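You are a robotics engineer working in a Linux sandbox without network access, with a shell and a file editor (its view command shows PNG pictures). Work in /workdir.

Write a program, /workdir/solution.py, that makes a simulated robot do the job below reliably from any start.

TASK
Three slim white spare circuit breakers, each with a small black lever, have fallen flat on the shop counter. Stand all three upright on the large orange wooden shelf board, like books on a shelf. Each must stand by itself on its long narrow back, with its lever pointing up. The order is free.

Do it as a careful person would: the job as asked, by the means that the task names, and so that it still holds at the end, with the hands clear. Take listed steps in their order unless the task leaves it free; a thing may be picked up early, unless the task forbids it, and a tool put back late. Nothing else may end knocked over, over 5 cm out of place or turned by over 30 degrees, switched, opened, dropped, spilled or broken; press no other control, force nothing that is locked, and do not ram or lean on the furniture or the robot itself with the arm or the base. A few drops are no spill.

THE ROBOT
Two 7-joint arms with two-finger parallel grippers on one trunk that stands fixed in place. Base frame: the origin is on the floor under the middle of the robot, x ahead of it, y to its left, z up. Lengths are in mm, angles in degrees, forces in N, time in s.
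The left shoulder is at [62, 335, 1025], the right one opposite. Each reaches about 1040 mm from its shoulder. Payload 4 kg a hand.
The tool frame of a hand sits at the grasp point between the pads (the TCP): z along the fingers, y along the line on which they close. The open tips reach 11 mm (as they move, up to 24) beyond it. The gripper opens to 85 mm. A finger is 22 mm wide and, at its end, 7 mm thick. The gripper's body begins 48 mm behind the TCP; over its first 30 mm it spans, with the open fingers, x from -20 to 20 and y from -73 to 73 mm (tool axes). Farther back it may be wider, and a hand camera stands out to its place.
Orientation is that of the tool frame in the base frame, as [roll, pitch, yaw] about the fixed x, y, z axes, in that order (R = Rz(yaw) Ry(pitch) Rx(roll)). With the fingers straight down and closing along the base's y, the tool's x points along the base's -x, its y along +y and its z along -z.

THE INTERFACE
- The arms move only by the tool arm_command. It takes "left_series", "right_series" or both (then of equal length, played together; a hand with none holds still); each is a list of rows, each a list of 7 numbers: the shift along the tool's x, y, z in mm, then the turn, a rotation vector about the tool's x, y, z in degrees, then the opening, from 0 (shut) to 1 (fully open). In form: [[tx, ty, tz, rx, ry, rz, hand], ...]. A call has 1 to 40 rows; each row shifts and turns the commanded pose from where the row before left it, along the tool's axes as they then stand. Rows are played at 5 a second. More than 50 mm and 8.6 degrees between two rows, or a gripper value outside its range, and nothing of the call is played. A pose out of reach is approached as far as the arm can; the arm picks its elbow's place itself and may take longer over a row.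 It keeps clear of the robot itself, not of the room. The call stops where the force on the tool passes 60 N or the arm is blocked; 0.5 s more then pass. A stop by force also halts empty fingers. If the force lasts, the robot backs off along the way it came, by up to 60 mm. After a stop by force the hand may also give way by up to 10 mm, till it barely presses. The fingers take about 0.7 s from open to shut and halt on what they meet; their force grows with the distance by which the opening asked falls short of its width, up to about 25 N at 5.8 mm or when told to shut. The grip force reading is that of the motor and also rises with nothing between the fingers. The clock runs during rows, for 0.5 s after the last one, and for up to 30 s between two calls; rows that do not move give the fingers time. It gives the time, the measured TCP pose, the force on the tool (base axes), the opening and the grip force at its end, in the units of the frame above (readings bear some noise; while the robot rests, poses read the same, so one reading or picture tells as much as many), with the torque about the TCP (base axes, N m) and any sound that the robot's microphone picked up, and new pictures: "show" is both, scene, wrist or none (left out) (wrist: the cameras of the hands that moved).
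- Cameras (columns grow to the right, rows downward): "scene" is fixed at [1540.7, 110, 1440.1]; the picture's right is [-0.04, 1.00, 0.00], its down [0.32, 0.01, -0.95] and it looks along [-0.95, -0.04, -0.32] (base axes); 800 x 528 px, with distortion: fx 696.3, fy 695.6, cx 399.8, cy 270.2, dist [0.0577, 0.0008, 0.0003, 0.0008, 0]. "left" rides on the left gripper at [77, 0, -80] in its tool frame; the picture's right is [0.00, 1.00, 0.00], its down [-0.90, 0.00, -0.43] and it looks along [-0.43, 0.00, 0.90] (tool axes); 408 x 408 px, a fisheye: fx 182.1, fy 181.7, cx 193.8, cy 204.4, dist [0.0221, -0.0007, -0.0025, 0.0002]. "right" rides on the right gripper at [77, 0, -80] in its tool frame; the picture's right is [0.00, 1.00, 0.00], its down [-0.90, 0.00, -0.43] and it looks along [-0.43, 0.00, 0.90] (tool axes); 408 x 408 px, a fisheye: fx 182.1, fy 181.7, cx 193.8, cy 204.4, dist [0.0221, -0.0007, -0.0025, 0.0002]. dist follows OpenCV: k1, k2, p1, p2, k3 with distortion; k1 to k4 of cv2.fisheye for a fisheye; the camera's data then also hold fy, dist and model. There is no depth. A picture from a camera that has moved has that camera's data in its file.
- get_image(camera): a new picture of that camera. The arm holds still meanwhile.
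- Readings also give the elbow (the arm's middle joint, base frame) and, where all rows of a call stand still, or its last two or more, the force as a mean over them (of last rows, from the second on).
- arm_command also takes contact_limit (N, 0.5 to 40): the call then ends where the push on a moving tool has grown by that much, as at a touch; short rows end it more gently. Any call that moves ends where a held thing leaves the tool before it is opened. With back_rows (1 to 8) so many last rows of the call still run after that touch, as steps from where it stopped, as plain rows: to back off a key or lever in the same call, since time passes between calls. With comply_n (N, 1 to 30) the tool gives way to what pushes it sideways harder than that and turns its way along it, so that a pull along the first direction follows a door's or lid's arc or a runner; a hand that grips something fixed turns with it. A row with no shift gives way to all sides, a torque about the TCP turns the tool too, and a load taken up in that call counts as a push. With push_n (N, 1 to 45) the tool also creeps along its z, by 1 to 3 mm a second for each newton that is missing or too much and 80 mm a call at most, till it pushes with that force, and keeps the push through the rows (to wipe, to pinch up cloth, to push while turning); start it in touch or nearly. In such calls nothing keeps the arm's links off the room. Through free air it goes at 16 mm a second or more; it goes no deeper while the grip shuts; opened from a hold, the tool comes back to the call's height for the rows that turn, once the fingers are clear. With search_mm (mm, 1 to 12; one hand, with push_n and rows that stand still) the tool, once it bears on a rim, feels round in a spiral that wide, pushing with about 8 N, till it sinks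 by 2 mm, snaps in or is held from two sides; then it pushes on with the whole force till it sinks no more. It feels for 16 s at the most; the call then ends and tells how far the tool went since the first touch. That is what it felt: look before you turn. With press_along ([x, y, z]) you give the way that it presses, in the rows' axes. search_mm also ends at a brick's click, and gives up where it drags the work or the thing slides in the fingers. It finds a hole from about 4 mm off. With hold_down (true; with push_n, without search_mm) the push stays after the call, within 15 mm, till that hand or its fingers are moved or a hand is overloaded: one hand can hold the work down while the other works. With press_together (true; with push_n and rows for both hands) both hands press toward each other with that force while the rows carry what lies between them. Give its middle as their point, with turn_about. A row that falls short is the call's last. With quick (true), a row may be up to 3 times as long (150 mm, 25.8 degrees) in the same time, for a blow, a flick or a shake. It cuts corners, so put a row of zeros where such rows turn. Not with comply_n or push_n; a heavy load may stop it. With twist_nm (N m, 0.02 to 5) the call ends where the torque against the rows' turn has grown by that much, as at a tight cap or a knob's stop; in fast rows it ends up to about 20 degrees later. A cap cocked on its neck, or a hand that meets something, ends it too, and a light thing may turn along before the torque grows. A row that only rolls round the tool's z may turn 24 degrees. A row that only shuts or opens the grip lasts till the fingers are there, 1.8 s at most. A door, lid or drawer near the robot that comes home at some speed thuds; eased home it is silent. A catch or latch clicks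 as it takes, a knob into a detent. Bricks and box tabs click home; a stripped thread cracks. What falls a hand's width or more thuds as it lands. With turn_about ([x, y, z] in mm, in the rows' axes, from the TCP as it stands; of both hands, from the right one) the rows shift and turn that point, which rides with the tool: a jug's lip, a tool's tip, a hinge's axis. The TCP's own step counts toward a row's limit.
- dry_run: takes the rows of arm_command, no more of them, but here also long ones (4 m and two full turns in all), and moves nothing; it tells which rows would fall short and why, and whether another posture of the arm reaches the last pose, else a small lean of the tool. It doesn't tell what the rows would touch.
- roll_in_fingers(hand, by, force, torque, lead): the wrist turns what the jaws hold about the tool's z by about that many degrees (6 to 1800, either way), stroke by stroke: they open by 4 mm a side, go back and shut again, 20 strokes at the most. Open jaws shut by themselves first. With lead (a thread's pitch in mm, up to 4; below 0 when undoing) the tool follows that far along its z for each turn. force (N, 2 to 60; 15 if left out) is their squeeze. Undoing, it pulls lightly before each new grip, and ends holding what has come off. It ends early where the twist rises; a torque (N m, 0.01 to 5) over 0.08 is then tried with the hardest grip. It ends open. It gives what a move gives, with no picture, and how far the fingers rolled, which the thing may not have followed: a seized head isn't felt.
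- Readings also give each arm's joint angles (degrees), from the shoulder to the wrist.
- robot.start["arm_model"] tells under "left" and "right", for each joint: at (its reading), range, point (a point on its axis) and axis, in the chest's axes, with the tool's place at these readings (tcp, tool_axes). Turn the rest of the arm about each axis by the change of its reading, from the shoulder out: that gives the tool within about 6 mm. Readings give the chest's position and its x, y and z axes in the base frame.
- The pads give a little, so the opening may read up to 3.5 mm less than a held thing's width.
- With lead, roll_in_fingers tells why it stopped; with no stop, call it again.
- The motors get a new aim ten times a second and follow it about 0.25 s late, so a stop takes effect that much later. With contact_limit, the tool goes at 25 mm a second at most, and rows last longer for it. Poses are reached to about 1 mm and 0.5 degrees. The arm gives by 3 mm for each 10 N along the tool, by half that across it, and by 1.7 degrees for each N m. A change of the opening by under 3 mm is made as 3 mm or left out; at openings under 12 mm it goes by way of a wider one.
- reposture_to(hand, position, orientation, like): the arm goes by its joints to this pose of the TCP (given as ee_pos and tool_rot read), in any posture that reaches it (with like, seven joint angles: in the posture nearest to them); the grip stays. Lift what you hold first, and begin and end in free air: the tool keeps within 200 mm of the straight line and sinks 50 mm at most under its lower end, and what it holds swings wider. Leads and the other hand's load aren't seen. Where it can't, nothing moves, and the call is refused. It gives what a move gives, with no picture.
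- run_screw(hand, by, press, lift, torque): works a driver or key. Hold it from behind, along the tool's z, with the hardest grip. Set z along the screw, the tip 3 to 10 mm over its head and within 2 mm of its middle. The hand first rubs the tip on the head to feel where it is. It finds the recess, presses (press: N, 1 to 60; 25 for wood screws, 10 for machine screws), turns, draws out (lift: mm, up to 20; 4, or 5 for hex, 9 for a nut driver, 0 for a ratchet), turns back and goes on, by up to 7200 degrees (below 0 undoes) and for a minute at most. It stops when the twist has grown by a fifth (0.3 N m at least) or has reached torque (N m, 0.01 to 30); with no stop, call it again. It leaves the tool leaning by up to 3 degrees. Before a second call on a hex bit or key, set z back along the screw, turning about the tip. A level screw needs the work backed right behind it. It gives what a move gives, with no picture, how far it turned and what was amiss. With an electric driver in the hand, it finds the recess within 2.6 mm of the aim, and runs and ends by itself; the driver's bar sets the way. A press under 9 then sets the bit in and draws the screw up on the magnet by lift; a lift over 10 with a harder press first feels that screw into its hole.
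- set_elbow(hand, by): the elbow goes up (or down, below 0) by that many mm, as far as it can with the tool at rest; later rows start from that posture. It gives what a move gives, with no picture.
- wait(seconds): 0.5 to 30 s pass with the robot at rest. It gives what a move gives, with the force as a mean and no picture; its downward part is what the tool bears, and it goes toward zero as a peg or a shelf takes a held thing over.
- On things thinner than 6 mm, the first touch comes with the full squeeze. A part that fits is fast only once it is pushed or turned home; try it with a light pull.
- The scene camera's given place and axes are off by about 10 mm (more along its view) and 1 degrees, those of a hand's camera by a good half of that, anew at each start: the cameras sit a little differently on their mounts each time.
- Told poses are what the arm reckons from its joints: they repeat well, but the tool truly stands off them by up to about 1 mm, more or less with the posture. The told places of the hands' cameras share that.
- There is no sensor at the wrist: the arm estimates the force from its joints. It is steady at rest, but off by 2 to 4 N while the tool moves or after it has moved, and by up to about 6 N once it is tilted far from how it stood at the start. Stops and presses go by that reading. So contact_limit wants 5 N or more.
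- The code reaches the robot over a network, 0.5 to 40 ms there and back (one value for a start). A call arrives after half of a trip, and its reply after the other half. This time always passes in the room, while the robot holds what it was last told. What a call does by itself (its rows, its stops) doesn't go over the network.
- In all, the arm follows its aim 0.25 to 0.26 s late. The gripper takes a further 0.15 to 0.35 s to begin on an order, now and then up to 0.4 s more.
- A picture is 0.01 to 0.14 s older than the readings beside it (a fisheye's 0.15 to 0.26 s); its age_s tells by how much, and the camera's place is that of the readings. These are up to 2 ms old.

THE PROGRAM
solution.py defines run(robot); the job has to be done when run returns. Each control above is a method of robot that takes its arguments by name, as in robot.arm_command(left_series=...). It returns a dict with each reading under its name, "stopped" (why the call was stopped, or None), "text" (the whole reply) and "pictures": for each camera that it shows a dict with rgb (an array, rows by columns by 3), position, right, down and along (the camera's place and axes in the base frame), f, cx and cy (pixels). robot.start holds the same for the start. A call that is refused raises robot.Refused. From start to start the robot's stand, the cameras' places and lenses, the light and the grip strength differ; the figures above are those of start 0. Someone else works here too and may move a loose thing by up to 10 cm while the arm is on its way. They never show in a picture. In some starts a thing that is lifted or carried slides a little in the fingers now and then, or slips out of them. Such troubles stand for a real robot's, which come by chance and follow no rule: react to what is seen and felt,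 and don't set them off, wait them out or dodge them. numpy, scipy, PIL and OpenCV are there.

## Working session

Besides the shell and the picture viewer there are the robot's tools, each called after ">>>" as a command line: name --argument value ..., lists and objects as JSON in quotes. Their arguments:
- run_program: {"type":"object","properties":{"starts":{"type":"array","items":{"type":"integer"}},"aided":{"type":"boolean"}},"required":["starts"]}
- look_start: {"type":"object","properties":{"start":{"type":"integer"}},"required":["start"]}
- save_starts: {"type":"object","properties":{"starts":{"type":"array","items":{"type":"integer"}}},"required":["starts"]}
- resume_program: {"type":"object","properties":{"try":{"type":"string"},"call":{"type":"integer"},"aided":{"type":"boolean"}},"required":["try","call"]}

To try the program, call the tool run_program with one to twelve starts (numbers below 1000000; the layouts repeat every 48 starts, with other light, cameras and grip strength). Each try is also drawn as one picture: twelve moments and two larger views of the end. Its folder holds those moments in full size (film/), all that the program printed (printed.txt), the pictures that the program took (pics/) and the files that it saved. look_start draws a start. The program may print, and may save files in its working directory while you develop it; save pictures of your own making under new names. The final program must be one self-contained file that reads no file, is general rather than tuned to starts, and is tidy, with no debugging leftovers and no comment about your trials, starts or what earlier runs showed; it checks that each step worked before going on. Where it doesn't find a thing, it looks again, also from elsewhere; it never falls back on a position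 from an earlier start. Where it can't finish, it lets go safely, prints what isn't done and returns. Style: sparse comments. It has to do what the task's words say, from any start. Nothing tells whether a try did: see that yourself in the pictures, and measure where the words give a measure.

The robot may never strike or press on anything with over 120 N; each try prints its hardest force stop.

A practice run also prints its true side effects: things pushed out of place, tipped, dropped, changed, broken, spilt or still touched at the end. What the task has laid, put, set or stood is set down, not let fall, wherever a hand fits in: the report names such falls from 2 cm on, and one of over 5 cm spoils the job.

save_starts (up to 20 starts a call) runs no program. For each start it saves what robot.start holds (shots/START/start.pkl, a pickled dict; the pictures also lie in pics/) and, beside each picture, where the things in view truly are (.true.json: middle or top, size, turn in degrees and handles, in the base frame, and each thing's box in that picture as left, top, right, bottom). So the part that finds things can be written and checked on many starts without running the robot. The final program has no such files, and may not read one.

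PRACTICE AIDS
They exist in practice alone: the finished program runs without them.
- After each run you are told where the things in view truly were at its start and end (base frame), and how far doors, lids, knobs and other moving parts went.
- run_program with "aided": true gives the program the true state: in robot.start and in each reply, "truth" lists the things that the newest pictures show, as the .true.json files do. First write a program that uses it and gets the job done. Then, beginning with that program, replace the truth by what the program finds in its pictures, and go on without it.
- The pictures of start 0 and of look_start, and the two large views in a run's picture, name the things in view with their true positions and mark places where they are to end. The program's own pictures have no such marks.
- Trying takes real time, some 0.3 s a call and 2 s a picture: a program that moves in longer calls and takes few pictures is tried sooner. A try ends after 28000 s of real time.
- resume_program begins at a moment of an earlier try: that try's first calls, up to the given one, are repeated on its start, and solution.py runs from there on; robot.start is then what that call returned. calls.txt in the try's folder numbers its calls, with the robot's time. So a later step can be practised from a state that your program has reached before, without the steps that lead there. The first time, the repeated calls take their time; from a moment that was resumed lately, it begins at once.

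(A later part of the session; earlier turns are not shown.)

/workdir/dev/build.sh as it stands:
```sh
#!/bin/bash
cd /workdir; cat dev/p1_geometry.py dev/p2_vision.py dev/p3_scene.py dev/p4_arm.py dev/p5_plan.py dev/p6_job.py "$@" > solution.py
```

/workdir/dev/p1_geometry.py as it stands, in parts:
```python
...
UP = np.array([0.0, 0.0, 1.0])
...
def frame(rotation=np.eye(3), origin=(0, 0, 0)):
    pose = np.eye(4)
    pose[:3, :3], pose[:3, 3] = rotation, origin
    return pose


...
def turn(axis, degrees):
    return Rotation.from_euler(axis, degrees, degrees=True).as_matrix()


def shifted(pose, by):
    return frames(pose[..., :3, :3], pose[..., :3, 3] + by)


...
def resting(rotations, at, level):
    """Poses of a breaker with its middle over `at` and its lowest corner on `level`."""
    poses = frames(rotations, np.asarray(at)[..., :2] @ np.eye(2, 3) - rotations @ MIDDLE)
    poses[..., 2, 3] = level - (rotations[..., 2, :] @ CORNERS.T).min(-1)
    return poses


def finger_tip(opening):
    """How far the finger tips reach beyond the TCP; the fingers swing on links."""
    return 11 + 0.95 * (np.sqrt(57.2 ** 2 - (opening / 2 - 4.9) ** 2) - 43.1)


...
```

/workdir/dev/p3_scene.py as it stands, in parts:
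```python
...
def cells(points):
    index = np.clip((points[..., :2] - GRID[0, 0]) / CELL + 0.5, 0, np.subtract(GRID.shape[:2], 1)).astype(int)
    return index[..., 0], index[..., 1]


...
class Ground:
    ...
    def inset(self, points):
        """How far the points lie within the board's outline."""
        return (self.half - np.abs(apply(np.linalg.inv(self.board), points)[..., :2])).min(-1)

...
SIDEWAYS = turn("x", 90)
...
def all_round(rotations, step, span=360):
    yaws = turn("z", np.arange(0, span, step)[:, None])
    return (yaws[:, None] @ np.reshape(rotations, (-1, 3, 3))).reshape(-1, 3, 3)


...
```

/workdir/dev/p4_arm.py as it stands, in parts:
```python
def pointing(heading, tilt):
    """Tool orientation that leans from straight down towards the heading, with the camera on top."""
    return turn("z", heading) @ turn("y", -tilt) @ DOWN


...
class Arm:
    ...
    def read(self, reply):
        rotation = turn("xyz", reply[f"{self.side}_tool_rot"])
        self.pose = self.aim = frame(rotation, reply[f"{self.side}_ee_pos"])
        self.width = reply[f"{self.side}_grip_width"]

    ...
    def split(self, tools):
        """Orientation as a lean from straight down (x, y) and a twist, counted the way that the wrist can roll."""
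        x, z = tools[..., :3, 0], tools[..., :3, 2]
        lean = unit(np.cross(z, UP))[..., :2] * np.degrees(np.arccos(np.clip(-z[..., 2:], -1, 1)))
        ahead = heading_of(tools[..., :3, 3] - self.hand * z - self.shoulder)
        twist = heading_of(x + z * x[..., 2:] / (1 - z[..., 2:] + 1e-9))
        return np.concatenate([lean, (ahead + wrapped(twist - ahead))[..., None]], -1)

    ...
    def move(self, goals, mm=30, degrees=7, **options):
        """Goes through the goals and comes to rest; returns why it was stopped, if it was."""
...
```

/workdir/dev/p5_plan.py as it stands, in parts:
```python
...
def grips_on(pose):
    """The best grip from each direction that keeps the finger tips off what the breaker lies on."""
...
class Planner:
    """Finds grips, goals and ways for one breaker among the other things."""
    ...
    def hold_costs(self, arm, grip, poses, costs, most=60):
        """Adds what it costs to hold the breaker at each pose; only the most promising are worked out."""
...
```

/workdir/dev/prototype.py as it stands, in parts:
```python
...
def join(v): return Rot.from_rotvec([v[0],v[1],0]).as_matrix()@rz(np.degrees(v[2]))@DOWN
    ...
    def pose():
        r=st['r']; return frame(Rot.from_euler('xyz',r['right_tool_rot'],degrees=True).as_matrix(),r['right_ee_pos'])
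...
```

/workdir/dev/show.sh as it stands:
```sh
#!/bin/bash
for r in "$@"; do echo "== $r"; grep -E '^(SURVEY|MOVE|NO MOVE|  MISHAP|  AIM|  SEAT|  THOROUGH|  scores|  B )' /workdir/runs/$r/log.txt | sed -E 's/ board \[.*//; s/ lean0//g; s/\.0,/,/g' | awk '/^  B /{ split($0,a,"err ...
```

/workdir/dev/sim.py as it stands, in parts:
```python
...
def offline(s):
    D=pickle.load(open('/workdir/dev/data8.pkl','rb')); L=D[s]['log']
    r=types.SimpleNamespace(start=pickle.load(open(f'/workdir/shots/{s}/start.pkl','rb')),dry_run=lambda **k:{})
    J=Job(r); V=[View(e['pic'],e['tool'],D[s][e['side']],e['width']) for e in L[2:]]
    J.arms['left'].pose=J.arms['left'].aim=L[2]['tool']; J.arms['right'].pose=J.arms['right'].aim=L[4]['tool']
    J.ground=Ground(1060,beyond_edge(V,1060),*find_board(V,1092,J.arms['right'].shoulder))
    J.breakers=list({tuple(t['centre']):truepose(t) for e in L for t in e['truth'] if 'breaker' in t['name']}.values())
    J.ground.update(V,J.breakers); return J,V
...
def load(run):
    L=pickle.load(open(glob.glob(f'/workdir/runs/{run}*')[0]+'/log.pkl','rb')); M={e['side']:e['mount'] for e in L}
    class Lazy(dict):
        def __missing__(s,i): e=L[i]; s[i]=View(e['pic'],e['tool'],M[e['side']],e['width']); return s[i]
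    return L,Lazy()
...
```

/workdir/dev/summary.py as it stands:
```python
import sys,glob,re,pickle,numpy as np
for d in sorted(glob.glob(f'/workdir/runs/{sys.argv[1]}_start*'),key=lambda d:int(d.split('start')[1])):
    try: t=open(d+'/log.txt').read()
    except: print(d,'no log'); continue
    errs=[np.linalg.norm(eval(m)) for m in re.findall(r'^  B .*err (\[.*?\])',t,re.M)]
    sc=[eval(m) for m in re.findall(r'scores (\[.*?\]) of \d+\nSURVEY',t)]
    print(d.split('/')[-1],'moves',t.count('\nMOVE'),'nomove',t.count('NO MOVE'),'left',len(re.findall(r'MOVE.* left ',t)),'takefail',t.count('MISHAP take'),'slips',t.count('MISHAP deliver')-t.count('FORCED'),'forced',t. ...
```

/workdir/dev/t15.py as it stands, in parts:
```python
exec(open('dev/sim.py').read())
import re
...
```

```bash
cd /workdir && python dev/summary.py 011; dev/show.sh 011_start16 | grep -v scores | tail -32;  dev/show.sh 011_start12 | grep -v scores | tail -14
```

```text
011_start12 moves 18 nomove 2 left 4 takefail 0 slips 6 forced 5 aimfail 1 thorough 0 lean 2 bad 2 minscore 0.56 | Not done: only 2 of 3 breakers stand on the board (3 are in sight).
011_start13 moves 6 nomove 0 left 0 takefail 0 slips 0 forced 0 aimfail 0 thorough 0 lean 0 bad 0 minscore 0.62 | All three breakers stand on the board.
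011_start14 moves 9 nomove 0 left 1 takefail 0 slips 0 forced 3 aimfail 0 thorough 0 lean 0 bad 0 minscore 0.48 | All three breakers stand on the board.
011_start15 moves 11 nomove 0 left 2 takefail 1 slips 0 forced 4 aimfail 0 thorough 0 lean 0 bad 0 minscore 0.59 | All three breakers stand on the board.
011_start16 moves 12 nomove 2 left 2 takefail 1 slips 2 forced 3 aimfail 0 thorough 0 lean 1 bad 2 minscore 0.5 | Not done: only 2 of 3 breakers stand on the board (3 are in sight).
011_start17 moves 6 nomove 0 left 0 takefail 0 slips 0 forced 0 aimfail 1 thorough 0 lean 0 bad 0 minscore 0.64 | All three breakers stand on the board.
011_start18 moves 8 nomove 0 left 0 takefail 0 slips 0 forced 1 aimfail 1 thorough 0 lean 0 bad 1 minscore 0.61 | All three breakers stand on the board.
011_start19 moves 19 nomove 0 left 5 takefail 0 slips 4 forced 5 aimfail 1 thorough 0 lean 0 bad 0 minscore 0.57 | All three breakers stand on the board.
MOVE 1s done2 c9.2 right w65 q0.9 tilt 45>45 cam 0.7>0.7 | flat+ [851.1, -100.3, 1068.9] h-90 b1059.9 > flat+ [666, -216, 1068.9] h-105 b1059.9
  AIM #28 flat+ [849.6, -100.3, 1070.3] h-90 b1061.3 err [-0.4, -0.3, 1.3] true t90 y-90.0
SURVEY #31 2s counter 1060.6
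MOVE 0s done2 c5.3 right w44 q1.3 tilt 30>60 cam -0.5>0.9 | flat+ [666.9, -216.5, 1069.6] h-105 b1060.6 > up+ [708.1, 195.5, 1121.9] h-130 b1091.9
  AIM #32 flat+ [666.7, -215.4, 1068.1] h-104 b1059.1 err [0.2, 0.7, -0.9] true t90 y-105.0
  MISHAP deliver FORCED DROP at [ 769. -121. 1140.]
SURVEY #35 9s counter 1059.9
MOVE 1s done2 c9.4 right w65 q0.9 tilt 45>45 cam 0.7>0.7 | flat+ [818.1, -82.2, 1068.9] h-41 b1059.9 > flat+ [666, -216, 1068.9] h-105 b1059.9
  AIM #36 flat+ [818.2, -83.7, 1069.2] h-41 b1060.2 err [-0.3, -0.7, 0.2] true t90 y-41.0
SURVEY #39 2s counter 1060.0
MOVE 0s done2 c5.3 right w44 q1.3 tilt 30>60 cam -0.5>0.9 | flat+ [667.2, -216.1, 1069.0] h-105 b1060.0 > up+ [708.2, 195.3, 1121.9] h-130 b1091.9
  AIM #40 flat+ [666.7, -215.7, 1068.1] h-105 b1059.1 err [-0.8, 0.5, -0.9] true t90 y-105.0
  MISHAP deliver stopped in row 36 (right hand): the held thing left the tool; the commanded pose is now the measured one
SURVEY #43 9s counter 1059.6
  B flat+ [750.2, 50.7, 1082.4] h79 lean25 b1061.1 err [1.3, 2.1, -2.1] true t57 y81.0
MOVE 1s done2 c7.1 right w44 q1.7 tilt 70>45 cam 0.9>0.7 | flat+ [750.2, 50.7, 1080.8] h79 lean25 b1059.6 > flat+ [618, -192, 1068.6] h90 b1059.6
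  AIM #44 flat+ [749.4, 49.1, 1083.6] h81 lean32 b1059.6 err [0.2, 0.1, -0.2] true t57 y81.0
  MISHAP deliver stopped in row 11 (right hand): the held thing left the tool; the commanded pose is now the measured one
SURVEY #47 9s counter 1059.6
MOVE 0s done2 c6.2 left w44 q1.3 tilt 45>45 cam 0.7>-0.7 | flat+ [624.2, 19.7, 1068.6] h78 b1059.6 > up+ [708.4, 195.2, 1121.9] h-130 b1091.9
  AIM #48 flat+ [624.1, 20.5, 1069.6] h78 b1060.6 err [0.4, -0.6, 0.6] true t90 y78.0
  MISHAP deliver FORCED DROP at [ 603.   74. 1168.]
SURVEY #51 8s counter 1060.1
MOVE 0s done2 c6.9 left w44 q1.1 tilt 15>75 cam 0.3>-1.0 | flat+ [634.8, 90, 1069.1] h101 b1060.1 > up+ [708.6, 195.7, 1121.9] h-129 b1091.9
  AIM #52 flat+ [634.8, 89.4, 1074.1] h101 b1065.1 err [0.7, -0.7, 1.1] true t96 y-56.0
  MISHAP deliver FORCED DROP at [ 665.  138. 1156.]
SURVEY #55 27s counter 1062.6
  B up- [682, 159.2, 1107.2] h50 b1066.2 err [0, -0.8, -26.8] true t0 y50.0
NO MOVE
SURVEY #58 27s counter 1062.6
  B up- [682.1, 158.9, 1108.6] h50 b1067.6 err [0.1, -1.1, -25.4] true t0 y50.0
NO MOVE
  B flat+ [665.9, -218.3, 1081.2] h-103 lean17 b1061.8 err [0.6, 2.1, 10.4] true t90 y-104.0
MOVE 0s done2 c6.6 right w44 q1.3 tilt 32>75 cam -0.5>1.0 | flat+ [665.9, -218.3, 1080.7] h-103 lean17 b1061.2 > up+ [709.1, 199, 1124.6] h-130 b1094.6
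  AIM #72 none ['[664, -226, 1069.0] y-104.0 t90 [1060, 1078.0]', '[753, 253, 1128.0] y50.0 t0 [1092, 1164.0]', '[733, 225, 1128.0] y50.0 t0 [1092, 1164.0]']
SURVEY #75 2s counter 1061.2
  B up+ [732.4, 226.3, 1126.1] h-130 b1096.1 err [-0.6, 1.3, 4.1] true t0 y50.0
MOVE 0s done2 c5.3 right w44 q1.3 tilt 30>60 cam -0.5>0.9 | flat+ [666.5, -219, 1070.2] h-104 b1061.2 > up+ [709.4, 198.7, 1124.6] h-130 b1094.6
  AIM #76 flat+ [665.8, -220.1, 1069.2] h-103 b1060.2 err [0.4, 0.1, 0.2] true t90 y-104.0
  MISHAP deliver stopped in row 28 (right hand): the held thing left the tool; the commanded pose is now the measured one
SURVEY #79 27s counter 1060.7
  B up+ [732.3, 226.5, 1126.4] h-130 b1096.4 err [-0.7, 1.5, 4.4] true t0 y50.0
NO MOVE
SURVEY #82 2s counter 1060.7
  B up+ [732.5, 226.4, 1126.1] h-130 b1096.1 err [-0.5, 1.4, 4.1] true t0 y50.0
NO MOVE
```

```bash
cd /workdir && cat > dev/moved.py <<'E'
import sys,pickle,glob,numpy as np
for d in sorted(glob.glob(f'/workdir/runs/{sys.argv[1]}*')):
    L=pickle.load(open(d+'/log.pkl','rb')); known=[]
    for i,e in enumerate(L):
        for t in e['truth'] or []:
            if 'breaker' in t['name']: continue
            same=[k for k in known if k['name']==t['name'] and np.linalg.norm(np.subtract(k['centre'],t['centre']))<(55 if 'bit' in t['name'] or 'pencil' in t['name'] or 'clamp' in t['name'] else 150)]
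            if not same: known.append(t); continue
            k=min(same,key=lambda k:np.linalg.norm(np.subtract(k['centre'],t['centre'])))
            if np.linalg.norm(np.subtract(k['centre'],t['centre']))>2.5 or abs(k.get('yaw',0)-t.get('yaw',0))>3:
                print(d.split('/')[-1],f'#{i+1}',t['name'],k['centre'],k.get('yaw'),'>',t['centre'],t.get('yaw')); known.remove(k); known.append(t)
E
python dev/moved.py 011; python dev/moved.py 010; dev/show.sh 011_start15 | grep -v scores | sed -n '1,24p'; grep -B6 'MISHAP take' runs/011_start1[56]/log.txt | cut -c18-190
```

```text
011_start15 #45 screw case [514.0, -47.0, 1074.0] -130.0 > [524.0, -43.0, 1074.0] -130.0
011_start16 #45 drill bit [661.0, 75.0, 1063.0] -130.0 > [667.0, 103.0, 1063.0] -146.0
011_start16 #49 drill bit [598.0, 123.0, 1063.0] -160.0 > [577.0, 167.0, 1063.0] -118.0
011_start16 #50 drill bit [667.0, 103.0, 1063.0] -146.0 > [669.0, 100.0, 1063.0] -146.0
== 011_start15
SURVEY #3 17s counter 1062.0
MOVE 7s done0 c8.6 right w65 q0.7 tilt 15>15 cam 0.3>0.3 | flat+ [600.5, -280.8, 1071.0] h-90 b1062.0 > flat+ [618, -216, 1071.0] h-105 b1062.0
  AIM #4 flat+ [600.9, -280.6, 1070.0] h-90 b1061.0 err [1, -0.6, 1.0] true t90 y-90.0
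SURVEY #7 2s counter 1061.5
MOVE 1s done0 c5.3 right w44 q1.3 tilt 30>60 cam -0.5>0.9 | flat+ [618.3, -216.3, 1070.5] h-105 b1061.5 > up+ [702.5, 250.2, 1121.4] h-129 b1091.4
  AIM #8 flat+ [618.2, -214.7, 1067.7] h-105 b1058.7 err [0.7, 0.5, -1.3] true t90 y-105.0
  SEAT #9 up+ [684.1, 226.9, 1137.7] h-129 b1107.6 err [0.1, -0.1, -1.3] true t1 y51.0
  SEAT #10 up+ [702.3, 250, 1121.3] h-129 b1091.1 err [0.3, 0, -0.7] true t1 y51.0
SURVEY #13 2s counter 1060.1
MOVE 3s done1 c8.7 right w65 q0.8 tilt 30>30 cam 0.5>0.5 | flat+ [750.5, -241, 1069.1] h-90 b1060.1 > flat+ [666, -216, 1069.1] h-105 b1060.1
  AIM #14 flat+ [750.5, -240.6, 1070.8] h-90 b1061.8 err [0.5, -0.6, 1.8] true t90 y-90.0
SURVEY #17 2s counter 1060.9
MOVE 0s done1 c5.3 right w44 q1.3 tilt 30>60 cam -0.5>0.9 | flat+ [666.6, -216.6, 1069.9] h-106 b1060.9 > up+ [679.1, 220.9, 1121.4] h-129 b1091.4
  AIM #18 flat+ [666.2, -217, 1069.0] h-106 b1060.0 err [0.6, -0.7, -0.0] true t90 y-105.0
  MISHAP deliver FORCED DROP at [ 714.   -5. 1141.]
SURVEY #21 10s counter 1060.5
MOVE 3s done1 c8.8 right w65 q0.9 tilt 45>45 cam 0.7>0.7 | flat+ [800.3, -100.7, 1069.5] h-90 b1060.5 > flat+ [738, -144, 1069.5] h-105 b1060.5
  AIM #22 flat+ [800, -100.5, 1069.6] h-90 b1060.6 err [-0, -0.5, 0.6] true t90 y-90.0
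SURVEY #25 2s counter 1060.5
MOVE 1s done1 c5.5 right w44 q1.3 tilt 45>45 cam -0.7>0.7 | flat+ [737.1, -143.9, 1069.5] h-106 b1060.5 > up+ [678.8, 221.3, 1121.4] h-129 b1091.4
  AIM #26 flat+ [738, -142.6, 1068.6] h-106 b1059.6 err [1.3, 0.6, -0.4] true t90 y-84.0
  MISHAP deliver FORCED DROP at [ 658.  173. 1158.]
SURVEY #29 10s counter 1060.1
log.txt-    381 r [560, -230, 1283] t18 e0.0/0.0 w85.2 q[27, 20, 27, 41, -8, 102, -6] F[-0.9, 1.7, -1.7] elbow [192.9, -269.1, 1419.1]
log.txt-MOVE 2s done2 c11.9 left w44 q1.1 tilt 60>30 cam 0.9>-0.5 | flat- [674.6, 27.0, 1069.1] h-164 lean0 b1060.1 > up+ [655.5, 194.3, 1121.4] h51 lean0 b1091.4
log.txt-    388 l [590, 3, 1110] t60 e1.2/0.2 w85.2 q[67, 28, 17, 87, 60, 57, -101] F[0.5, -1.7, 0.9] 
log.txt-  AIM #44 flat- [674.2, 28.7, 1069.8] h-164 lean0 b1060.8 err [0.5, 1.0, -0.2] true t89 y55.0
log.txt-    390 l [594, 5, 1109] t60 e0.7/0.3 w64.4 q[66, 29, 17, 87, 60, 56, -101] F[1.4, -2.0, 1.6] 
log.txt-    393 l [636, 19, 1089] t58 e4.9/1.7 w64.4 q[60, 32, 17, 84, 58, 51, -98] F[-0.9, -2.3, 9.8] 
log.txt:  MISHAP take the hand didn't reach the breaker

log.txt-  B flat+ [850.7, -99.9, 1069.4] h-90 lean0 b1060.4 err [0.7, 0.1, 0.4] true t90 y-90.0
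log.txt-MOVE 6s done0 c8.7 right w65 q0.7 tilt 15>15 cam 0.3>0.3 | flat+ [651.0, -280.6, 1069.4] h-90 lean0 b1060.4 > flat+ [642.0, -216.0, 1069.4] h-105 lean0 b1060.4
log.txt-    39 r [646, -283, 1135] t15 e0.9/0.3 w85.3 q[17, 28, 22, 56, -11, 83, 1] F[-0.2, -0.2, -0.1] 
log.txt-  AIM #4 flat+ [650.2, -280.5, 1069.5] h-90 lean0 b1060.5 err [0.2, -0.5, 0.5] true t90 y-90.0
log.txt-    41 r [646, -283, 1131] t15 e0.8/0.5 w85.3 q[16, 28, 22, 56, -11, 82, 3] F[-0.3, 0.2, -0.7] 
log.txt-    44 r [660, -282, 1090] t15 e6.6/0.8 w86.1 q[16, 30, 21, 62, -12, 75, 3] F[-3.5, 1.3, 7.1] 
log.txt:  MISHAP take the hand didn't reach the breaker
```

```bash
cd /workdir && dev/build.sh && cat > dev/t16.py <<'E'
exec(open('dev/sim.py').read())
J,V=offline(0); G=J.ground; arms=list(J.arms.values())
P=Planner(G,arms,J.breakers[0],[],[])
xs=np.arange(600,921,20); ys=np.arange(-400,201,20); XY=np.array([(x,y,1060) for x in xs for y in ys],float)
free=(P.room[cells(XY)]>35)&(G.inset(XY)<-35)
rot=all_round(SIDEWAYS,10); best=np.full((len(XY),36),np.inf)
poses=resting(rot,XY[:,None],1060).reshape(-1,4,4)
for arm,grip in itertools.product(arms,grips_on(frame(SIDEWAYS))):
    c=P.hold_costs(arm,grip,poses,np.where(np.repeat(free,36),grip.cost,np.inf),20000).reshape(-1,36); best=np.minimum(best,c)
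for lim in (np.inf,6):
    dead=(~(best<lim)).sum(1).reshape(len(xs),len(ys)); fr=free.reshape(dead.shape)
    print('limit',lim); print('    ',' '.join(f'{y//20:3d}' for y in ys[::-1]))
    for i in range(len(xs))[::-1]: print(xs[i],'',' '.join(f'{dead[i,j]:3d}' if fr[i,j] else '  .' for j in range(len(ys))[::-1]))
E
time python dev/t16.py
```

```text
limit inf
      10   9   8   7   6   5   4   3   2   1   0  -1  -2  -3  -4  -5  -6  -7  -8  -9 -10 -11 -12 -13 -14 -15 -16 -17 -18 -19 -20
920    .   .   .  32  20   9   5   2   0   0   0   0   0   0   0   0   1   1   1   0   0   0   0   0   0   0   0   0   0   0   0
900    .   .   .  31  24  14   2   1   0   0   0   0   0   0   0   0   0   0   0   0   0   0   0   0   0   0   0   0   0   0   0
880    .   .   .   .  25  22  12   3   0   0   0   .   .   .   0   0   0   0   0   0   0   0   0   0   0   0   0   0   0   0   0
860    .   .   .   .   .  24  18  16   2   0   0   .   .   .   0   0   0   0   0   0   0   0   0   0   0   0   0   0   0   0   0
840    .   .   .   .   .   .  23  16   9   0   0   .   .   .   .   0   0   .   .   .   0   0   0   0   0   0   0   0   0   0   0
820    .   .   .   .   .   .  27  21   8   3   0   .   .   .   .   0   .   .   .   .   .   0   0   0   0   0   0   0   0   0   0
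800    .   .   .   .   .   .   .  18  10   2   0   .   .   .   0   0   .   .   .   .   .   0   0   0   0   0   0   0   0   0   0
780    .   .   .   .   .   .   .   .   .   1   0   .   .   0   0   0   0   .   .   .   0   0   0   0   0   0   0   0   0   0   0
760    .   .   .   .   .   .   .   .   .   1   .   .   .   .   .   0   0   0   0   0   0   0   0   0   0   0   0   0   0   0   0
740    .   .   .   .   .   .   .   .   .   .   .   .   .   .   .   .   0   0   0   0   0   0   0   0   0   0   0   0   0   0   0
720    .   .   .   .   .   .   .   .   0   .   .   .   .   .   .   .   .   0   0   0   0   0   0   0   0   0   0   0   0   0   0
700    .   .   .   .   .   .   .   .   .   .   .   .   .   .   .   .   .   .   0   0   0   0   0   0   0   0   0   0   0   0   0
680    .   .   .   .   .   .   .   .   .   .   .   .   .   .   .   .   .   .   0   0   0   0   0   0   0   0   0   0   0   0   0
660    .   .   .   .   .   .   .   .   .   .   .   .   .   .   .   .   .   .   0   0   0   0   0   0   0   0   0   0   0   0   0
640    .   .   .   .   .   .   .   .   .   .   0   .   .   .   .   .   .   0   0   0   0   0   0   0   0   0   0   0   0   0   0
620    .   .   .   .   .   .   .   .   .   .   .   .   .   .   .   .   0   0   0   0   0   0   0   0   0   0   0   0   0   .   .
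600    .   .   .   .   .   .   .   .   .   0   .   .   .   .   .   .   0   0   0   0   0   0   0   0   0   0   0   0   0   .   .
limit 6
      10   9   8   7   6   5   4   3   2   1   0  -1  -2  -3  -4  -5  -6  -7  -8  -9 -10 -11 -12 -13 -14 -15 -16 -17 -18 -19 -20
920    .   .   .  35  25  12  10   7   7   7   7   7   7   7   7   7   7   8   8   9   9   8  10   9  11  11  12  14  15  16  18
900    .   .   .  34  28  21   9   7   6   6   6   5   5   5   6   6   6   6   5   3   5   5   4   5   5   3   5   5   7  12  17
880    .   .   .   .  28  24  16   9   6   5   5   .   .   .   4   3   2   2   1   1   2   1   2   1   1   1   2   2   5  11  16
860    .   .   .   .   .  25  21  18   7   4   5   .   .   .   1   1   0   1   0   0   0   0   0   0   0   1   1   1   4   7  13
840    .   .   .   .   .   .  23  17  10   4   1   .   .   .   .   0   0   .   .   .   0   0   0   0   0   0   0   0   1   6  14
820    .   .   .   .   .   .  27  21   9   3   1   .   .   .   .   0   .   .   .   .   .   0   0   0   0   0   0   0   0   5  16
800    .   .   .   .   .   .   .  21  12   6   1   .   .   .   0   0   .   .   .   .   .   0   0   0   0   0   0   0   0   0  12
780    .   .   .   .   .   .   .   .   .  11   5   .   .   6   4   0   0   .   .   .   0   0   0   0   0   0   0   0   0   0  13
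760    .   .   .   .   .   .   .   .   .  17   .   .   .   .   .   1   1   0   0   0   0   0   0   0   0   0   0   0   0   0   9
740    .   .   .   .   .   .   .   .   .   .   .   .   .   .   .   .   1   1   0   0   0   0   0   0   0   0   0   0   0   0   2
720    .   .   .   .   .   .   .   .  13   .   .   .   .   .   .   .   .   0   0   0   0   0   0   0   0   0   0   0   0   1   4
700    .   .   .   .   .   .   .   .   .   .   .   .   .   .   .   .   .   .   0   0   0   0   0   0   0   0   0   0   0   2   6
680    .   .   .   .   .   .   .   .   .   .   .   .   .   .   .   .   .   .   0   0   0   0   0   0   0   0   0   0   2   4  15
660    .   .   .   .   .   .   .   .   .   .   .   .   .   .   .   .   .   .   0   0   0   0   0   0   0   0   0   0   0   5  18
640    .   .   .   .   .   .   .   .   .   .   3   .   .   .   .   .   .   1   0   0   0   0   0   0   0   0   0   0   0   6  22
620    .   .   .   .   .   .   .   .   .   .   .   .   .   .   .   .   0   0   0   0   0   0   0   0   0   0   0   0   0   .   .
600    .   .   .   .   .   .   .   .   .   0   .   .   .   .   .   .   3   0   0   0   0   0   0   0   0   0   0   0   0   .   .
real	0m25.667s
user	0m22.944s
sys	0m2.870s
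```

```bash
cd /workdir && cat > dev/exp_drag.py <<'E'


def run(robot):
    arm = Arm(robot, "right")
    def truth(near):
        T = [t for t in robot.get_image(camera="scene")["truth"] if "breaker" in t["name"]]
        return min(T, key=lambda t: np.linalg.norm(np.subtract(t["centre"][:2], near[:2])))
    arm.move(frame(pointing(10, 25), [600, -200, 1250]))
    at = np.array([800, -240, 1069.])
    for tilt, opening, force, shift in ((45, 20, 6, (-50, 0)), (45, 20, 6, (0, 50)), (60, 20, 6, (40, -40)), (45, 0, 4, (-40, 0))):
        for _ in range(2):
            t = truth(at); at = np.array(t["centre"]) - 6 * turn("z", t["yaw"])[:, 0]
            R = pointing(10, tilt)
            tool = frame(R, at + 9 * UP - R @ [-11, 0, finger_tip(opening)])
            arm.opening = opening
            arm.move(shifted(tool, 30 * UP))
        arm.move(shifted(tool, 6 * UP), mm=8)
        s = arm.move(shifted(tool, -8 * UP), mm=2, contact_limit=5)
        z0 = arm.pose[2, 3] - tool[2, 3]
        s = arm.move(shifted(arm.pose, [*shift, 0]), mm=6, push_n=force, press_along=(-UP @ R).round(3).tolist())
        end = arm.pose[:3, 3] - tool[:3, 3]
        arm.move(shifted(arm.pose, 30 * UP), mm=8)
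        t2 = truth(at + [*shift, 0]); at = np.array(t2["centre"])
        print(tilt, opening, force, shift, "touch", round(z0, 1), "hand", end.round(1), "breaker", np.subtract(t2["centre"], t["centre"]), t2["yaw"] - t["yaw"], s)
E
dev/build.sh dev/exp_drag.py
```

```text
(no output)
```

>>> run_program --starts '[0,4]' --aided true

```text
start 0: the program ran to its end; ended at 50 s after 37 calls; force stops 0; side effects: none; picture: runs/012_start0/film.png
truly, at the start (base frame, mm): spare breaker middle [850.0, -106.0, 1069.0], turned -90.0 degrees; veneered shelf board middle [798.0, 305.0, 1084.0], turned -130.0 degrees; spare breaker middle [800.0, -246.0, 1069.0], turned -90.0 degrees; spare breaker middle [650.0, -286.0, 1069.0], turned -90.0 degrees; drill bit middle [598.0, 123.0, 1063.0], turned -160.0 degrees; screw case middle [564.0, -47.0, 1074.0], turned -130.0 degrees; drill bit middle [661.0, 75.0, 1063.0], turned -130.0 degrees; bit pack middle [693.0, -56.0, 1065.0], turned -125.0 degrees
truly, at the end (base frame, mm): spare breaker middle [850.0, -106.0, 1069.0], turned -90.0 degrees; veneered shelf board middle [798.0, 305.0, 1084.0], turned -130.0 degrees; spare breaker middle [753.0, -237.0, 1069.0], turned -92.0 degrees; spare breaker middle [650.0, -286.0, 1069.0], turned -90.0 degrees; bit pack middle [693.0, -56.0, 1065.0], turned -125.0 degrees; screw case middle [564.0, -47.0, 1074.0], turned -130.0 degrees; drill bit middle [598.0, 123.0, 1063.0], turned -160.0 degrees; drill bit middle [661.0, 75.0, 1063.0], turned -130.0 degrees; wire coil middle [595.0, -525.0, 1085.0], turned -70.0 degrees; knotted carrier bag middle [770.0, -590.0, 1122.0], turned -110.0 degrees
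45 20 6 (-50, 0) touch 0.1 hand [-48.4   0.3   0. ] breaker [-47.   1.   0.] 0.0 None
45 20 6 (0, 50) touch 0.1 hand [ 0.1 49.3 -0.1] breaker [ 0. 49.  0.] 0.0 None
60 20 6 (40, -40) touch -0.0 hand [ 39.8 -40.6  -0.1] breaker [ 39. -41.   0.] -2.0 None
45 0 4 (-40, 0) touch -0.1 hand [-40.3  -0.6  -0.2] breaker [-39.   0.   0.] 0.0 None

start 4: the program ran to its end; ended at 49 s after 37 calls; force stops 0; side effects: none; picture: runs/012_start4/film.png
truly, at the start (base frame, mm): spare breaker middle [850.0, -106.0, 1069.0], turned -90.0 degrees; veneered shelf board middle [798.0, 305.0, 1084.0], turned -130.0 degrees; spare breaker middle [800.0, -246.0, 1069.0], turned -90.0 degrees; spare breaker middle [650.0, -286.0, 1069.0], turned -90.0 degrees; drill bit middle [598.0, 123.0, 1063.0], turned -160.0 degrees; screw case middle [564.0, -47.0, 1074.0], turned -130.0 degrees; drill bit middle [661.0, 75.0, 1063.0], turned -130.0 degrees; bit pack middle [693.0, -56.0, 1065.0], turned -125.0 degrees
truly, at the end (base frame, mm): spare breaker middle [850.0, -106.0, 1069.0], turned -90.0 degrees; veneered shelf board middle [798.0, 305.0, 1084.0], turned -130.0 degrees; spare breaker middle [755.0, -232.0, 1069.0], turned -93.0 degrees; spare breaker middle [650.0, -286.0, 1069.0], turned -90.0 degrees; bit pack middle [693.0, -56.0, 1065.0], turned -125.0 degrees; screw case middle [564.0, -47.0, 1074.0], turned -130.0 degrees; drill bit middle [598.0, 123.0, 1063.0], turned -160.0 degrees; drill bit middle [661.0, 75.0, 1063.0], turned -130.0 degrees; wire coil middle [595.0, -525.0, 1085.0], turned -70.0 degrees; knotted carrier bag middle [770.0, -590.0, 1122.0], turned -110.0 degrees
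45 20 6 (-50, 0) touch -0.3 hand [-50.2   0.5  -0.4] breaker [-50.   0.   0.] 0.0 None
45 20 6 (0, 50) touch -0.4 hand [ 1.  52.  -0.4] breaker [ 1. 51.  0.] 1.0 None
60 20 6 (40, -40) touch -0.2 hand [ 39.2 -39.5  -0.1] breaker [ 38. -38.   0.] -4.0 None
45 0 4 (-40, 0) touch -0.2 hand [-39.7   0.3  -0.4] breaker [-34.   1.   0.] 0.0 None
```

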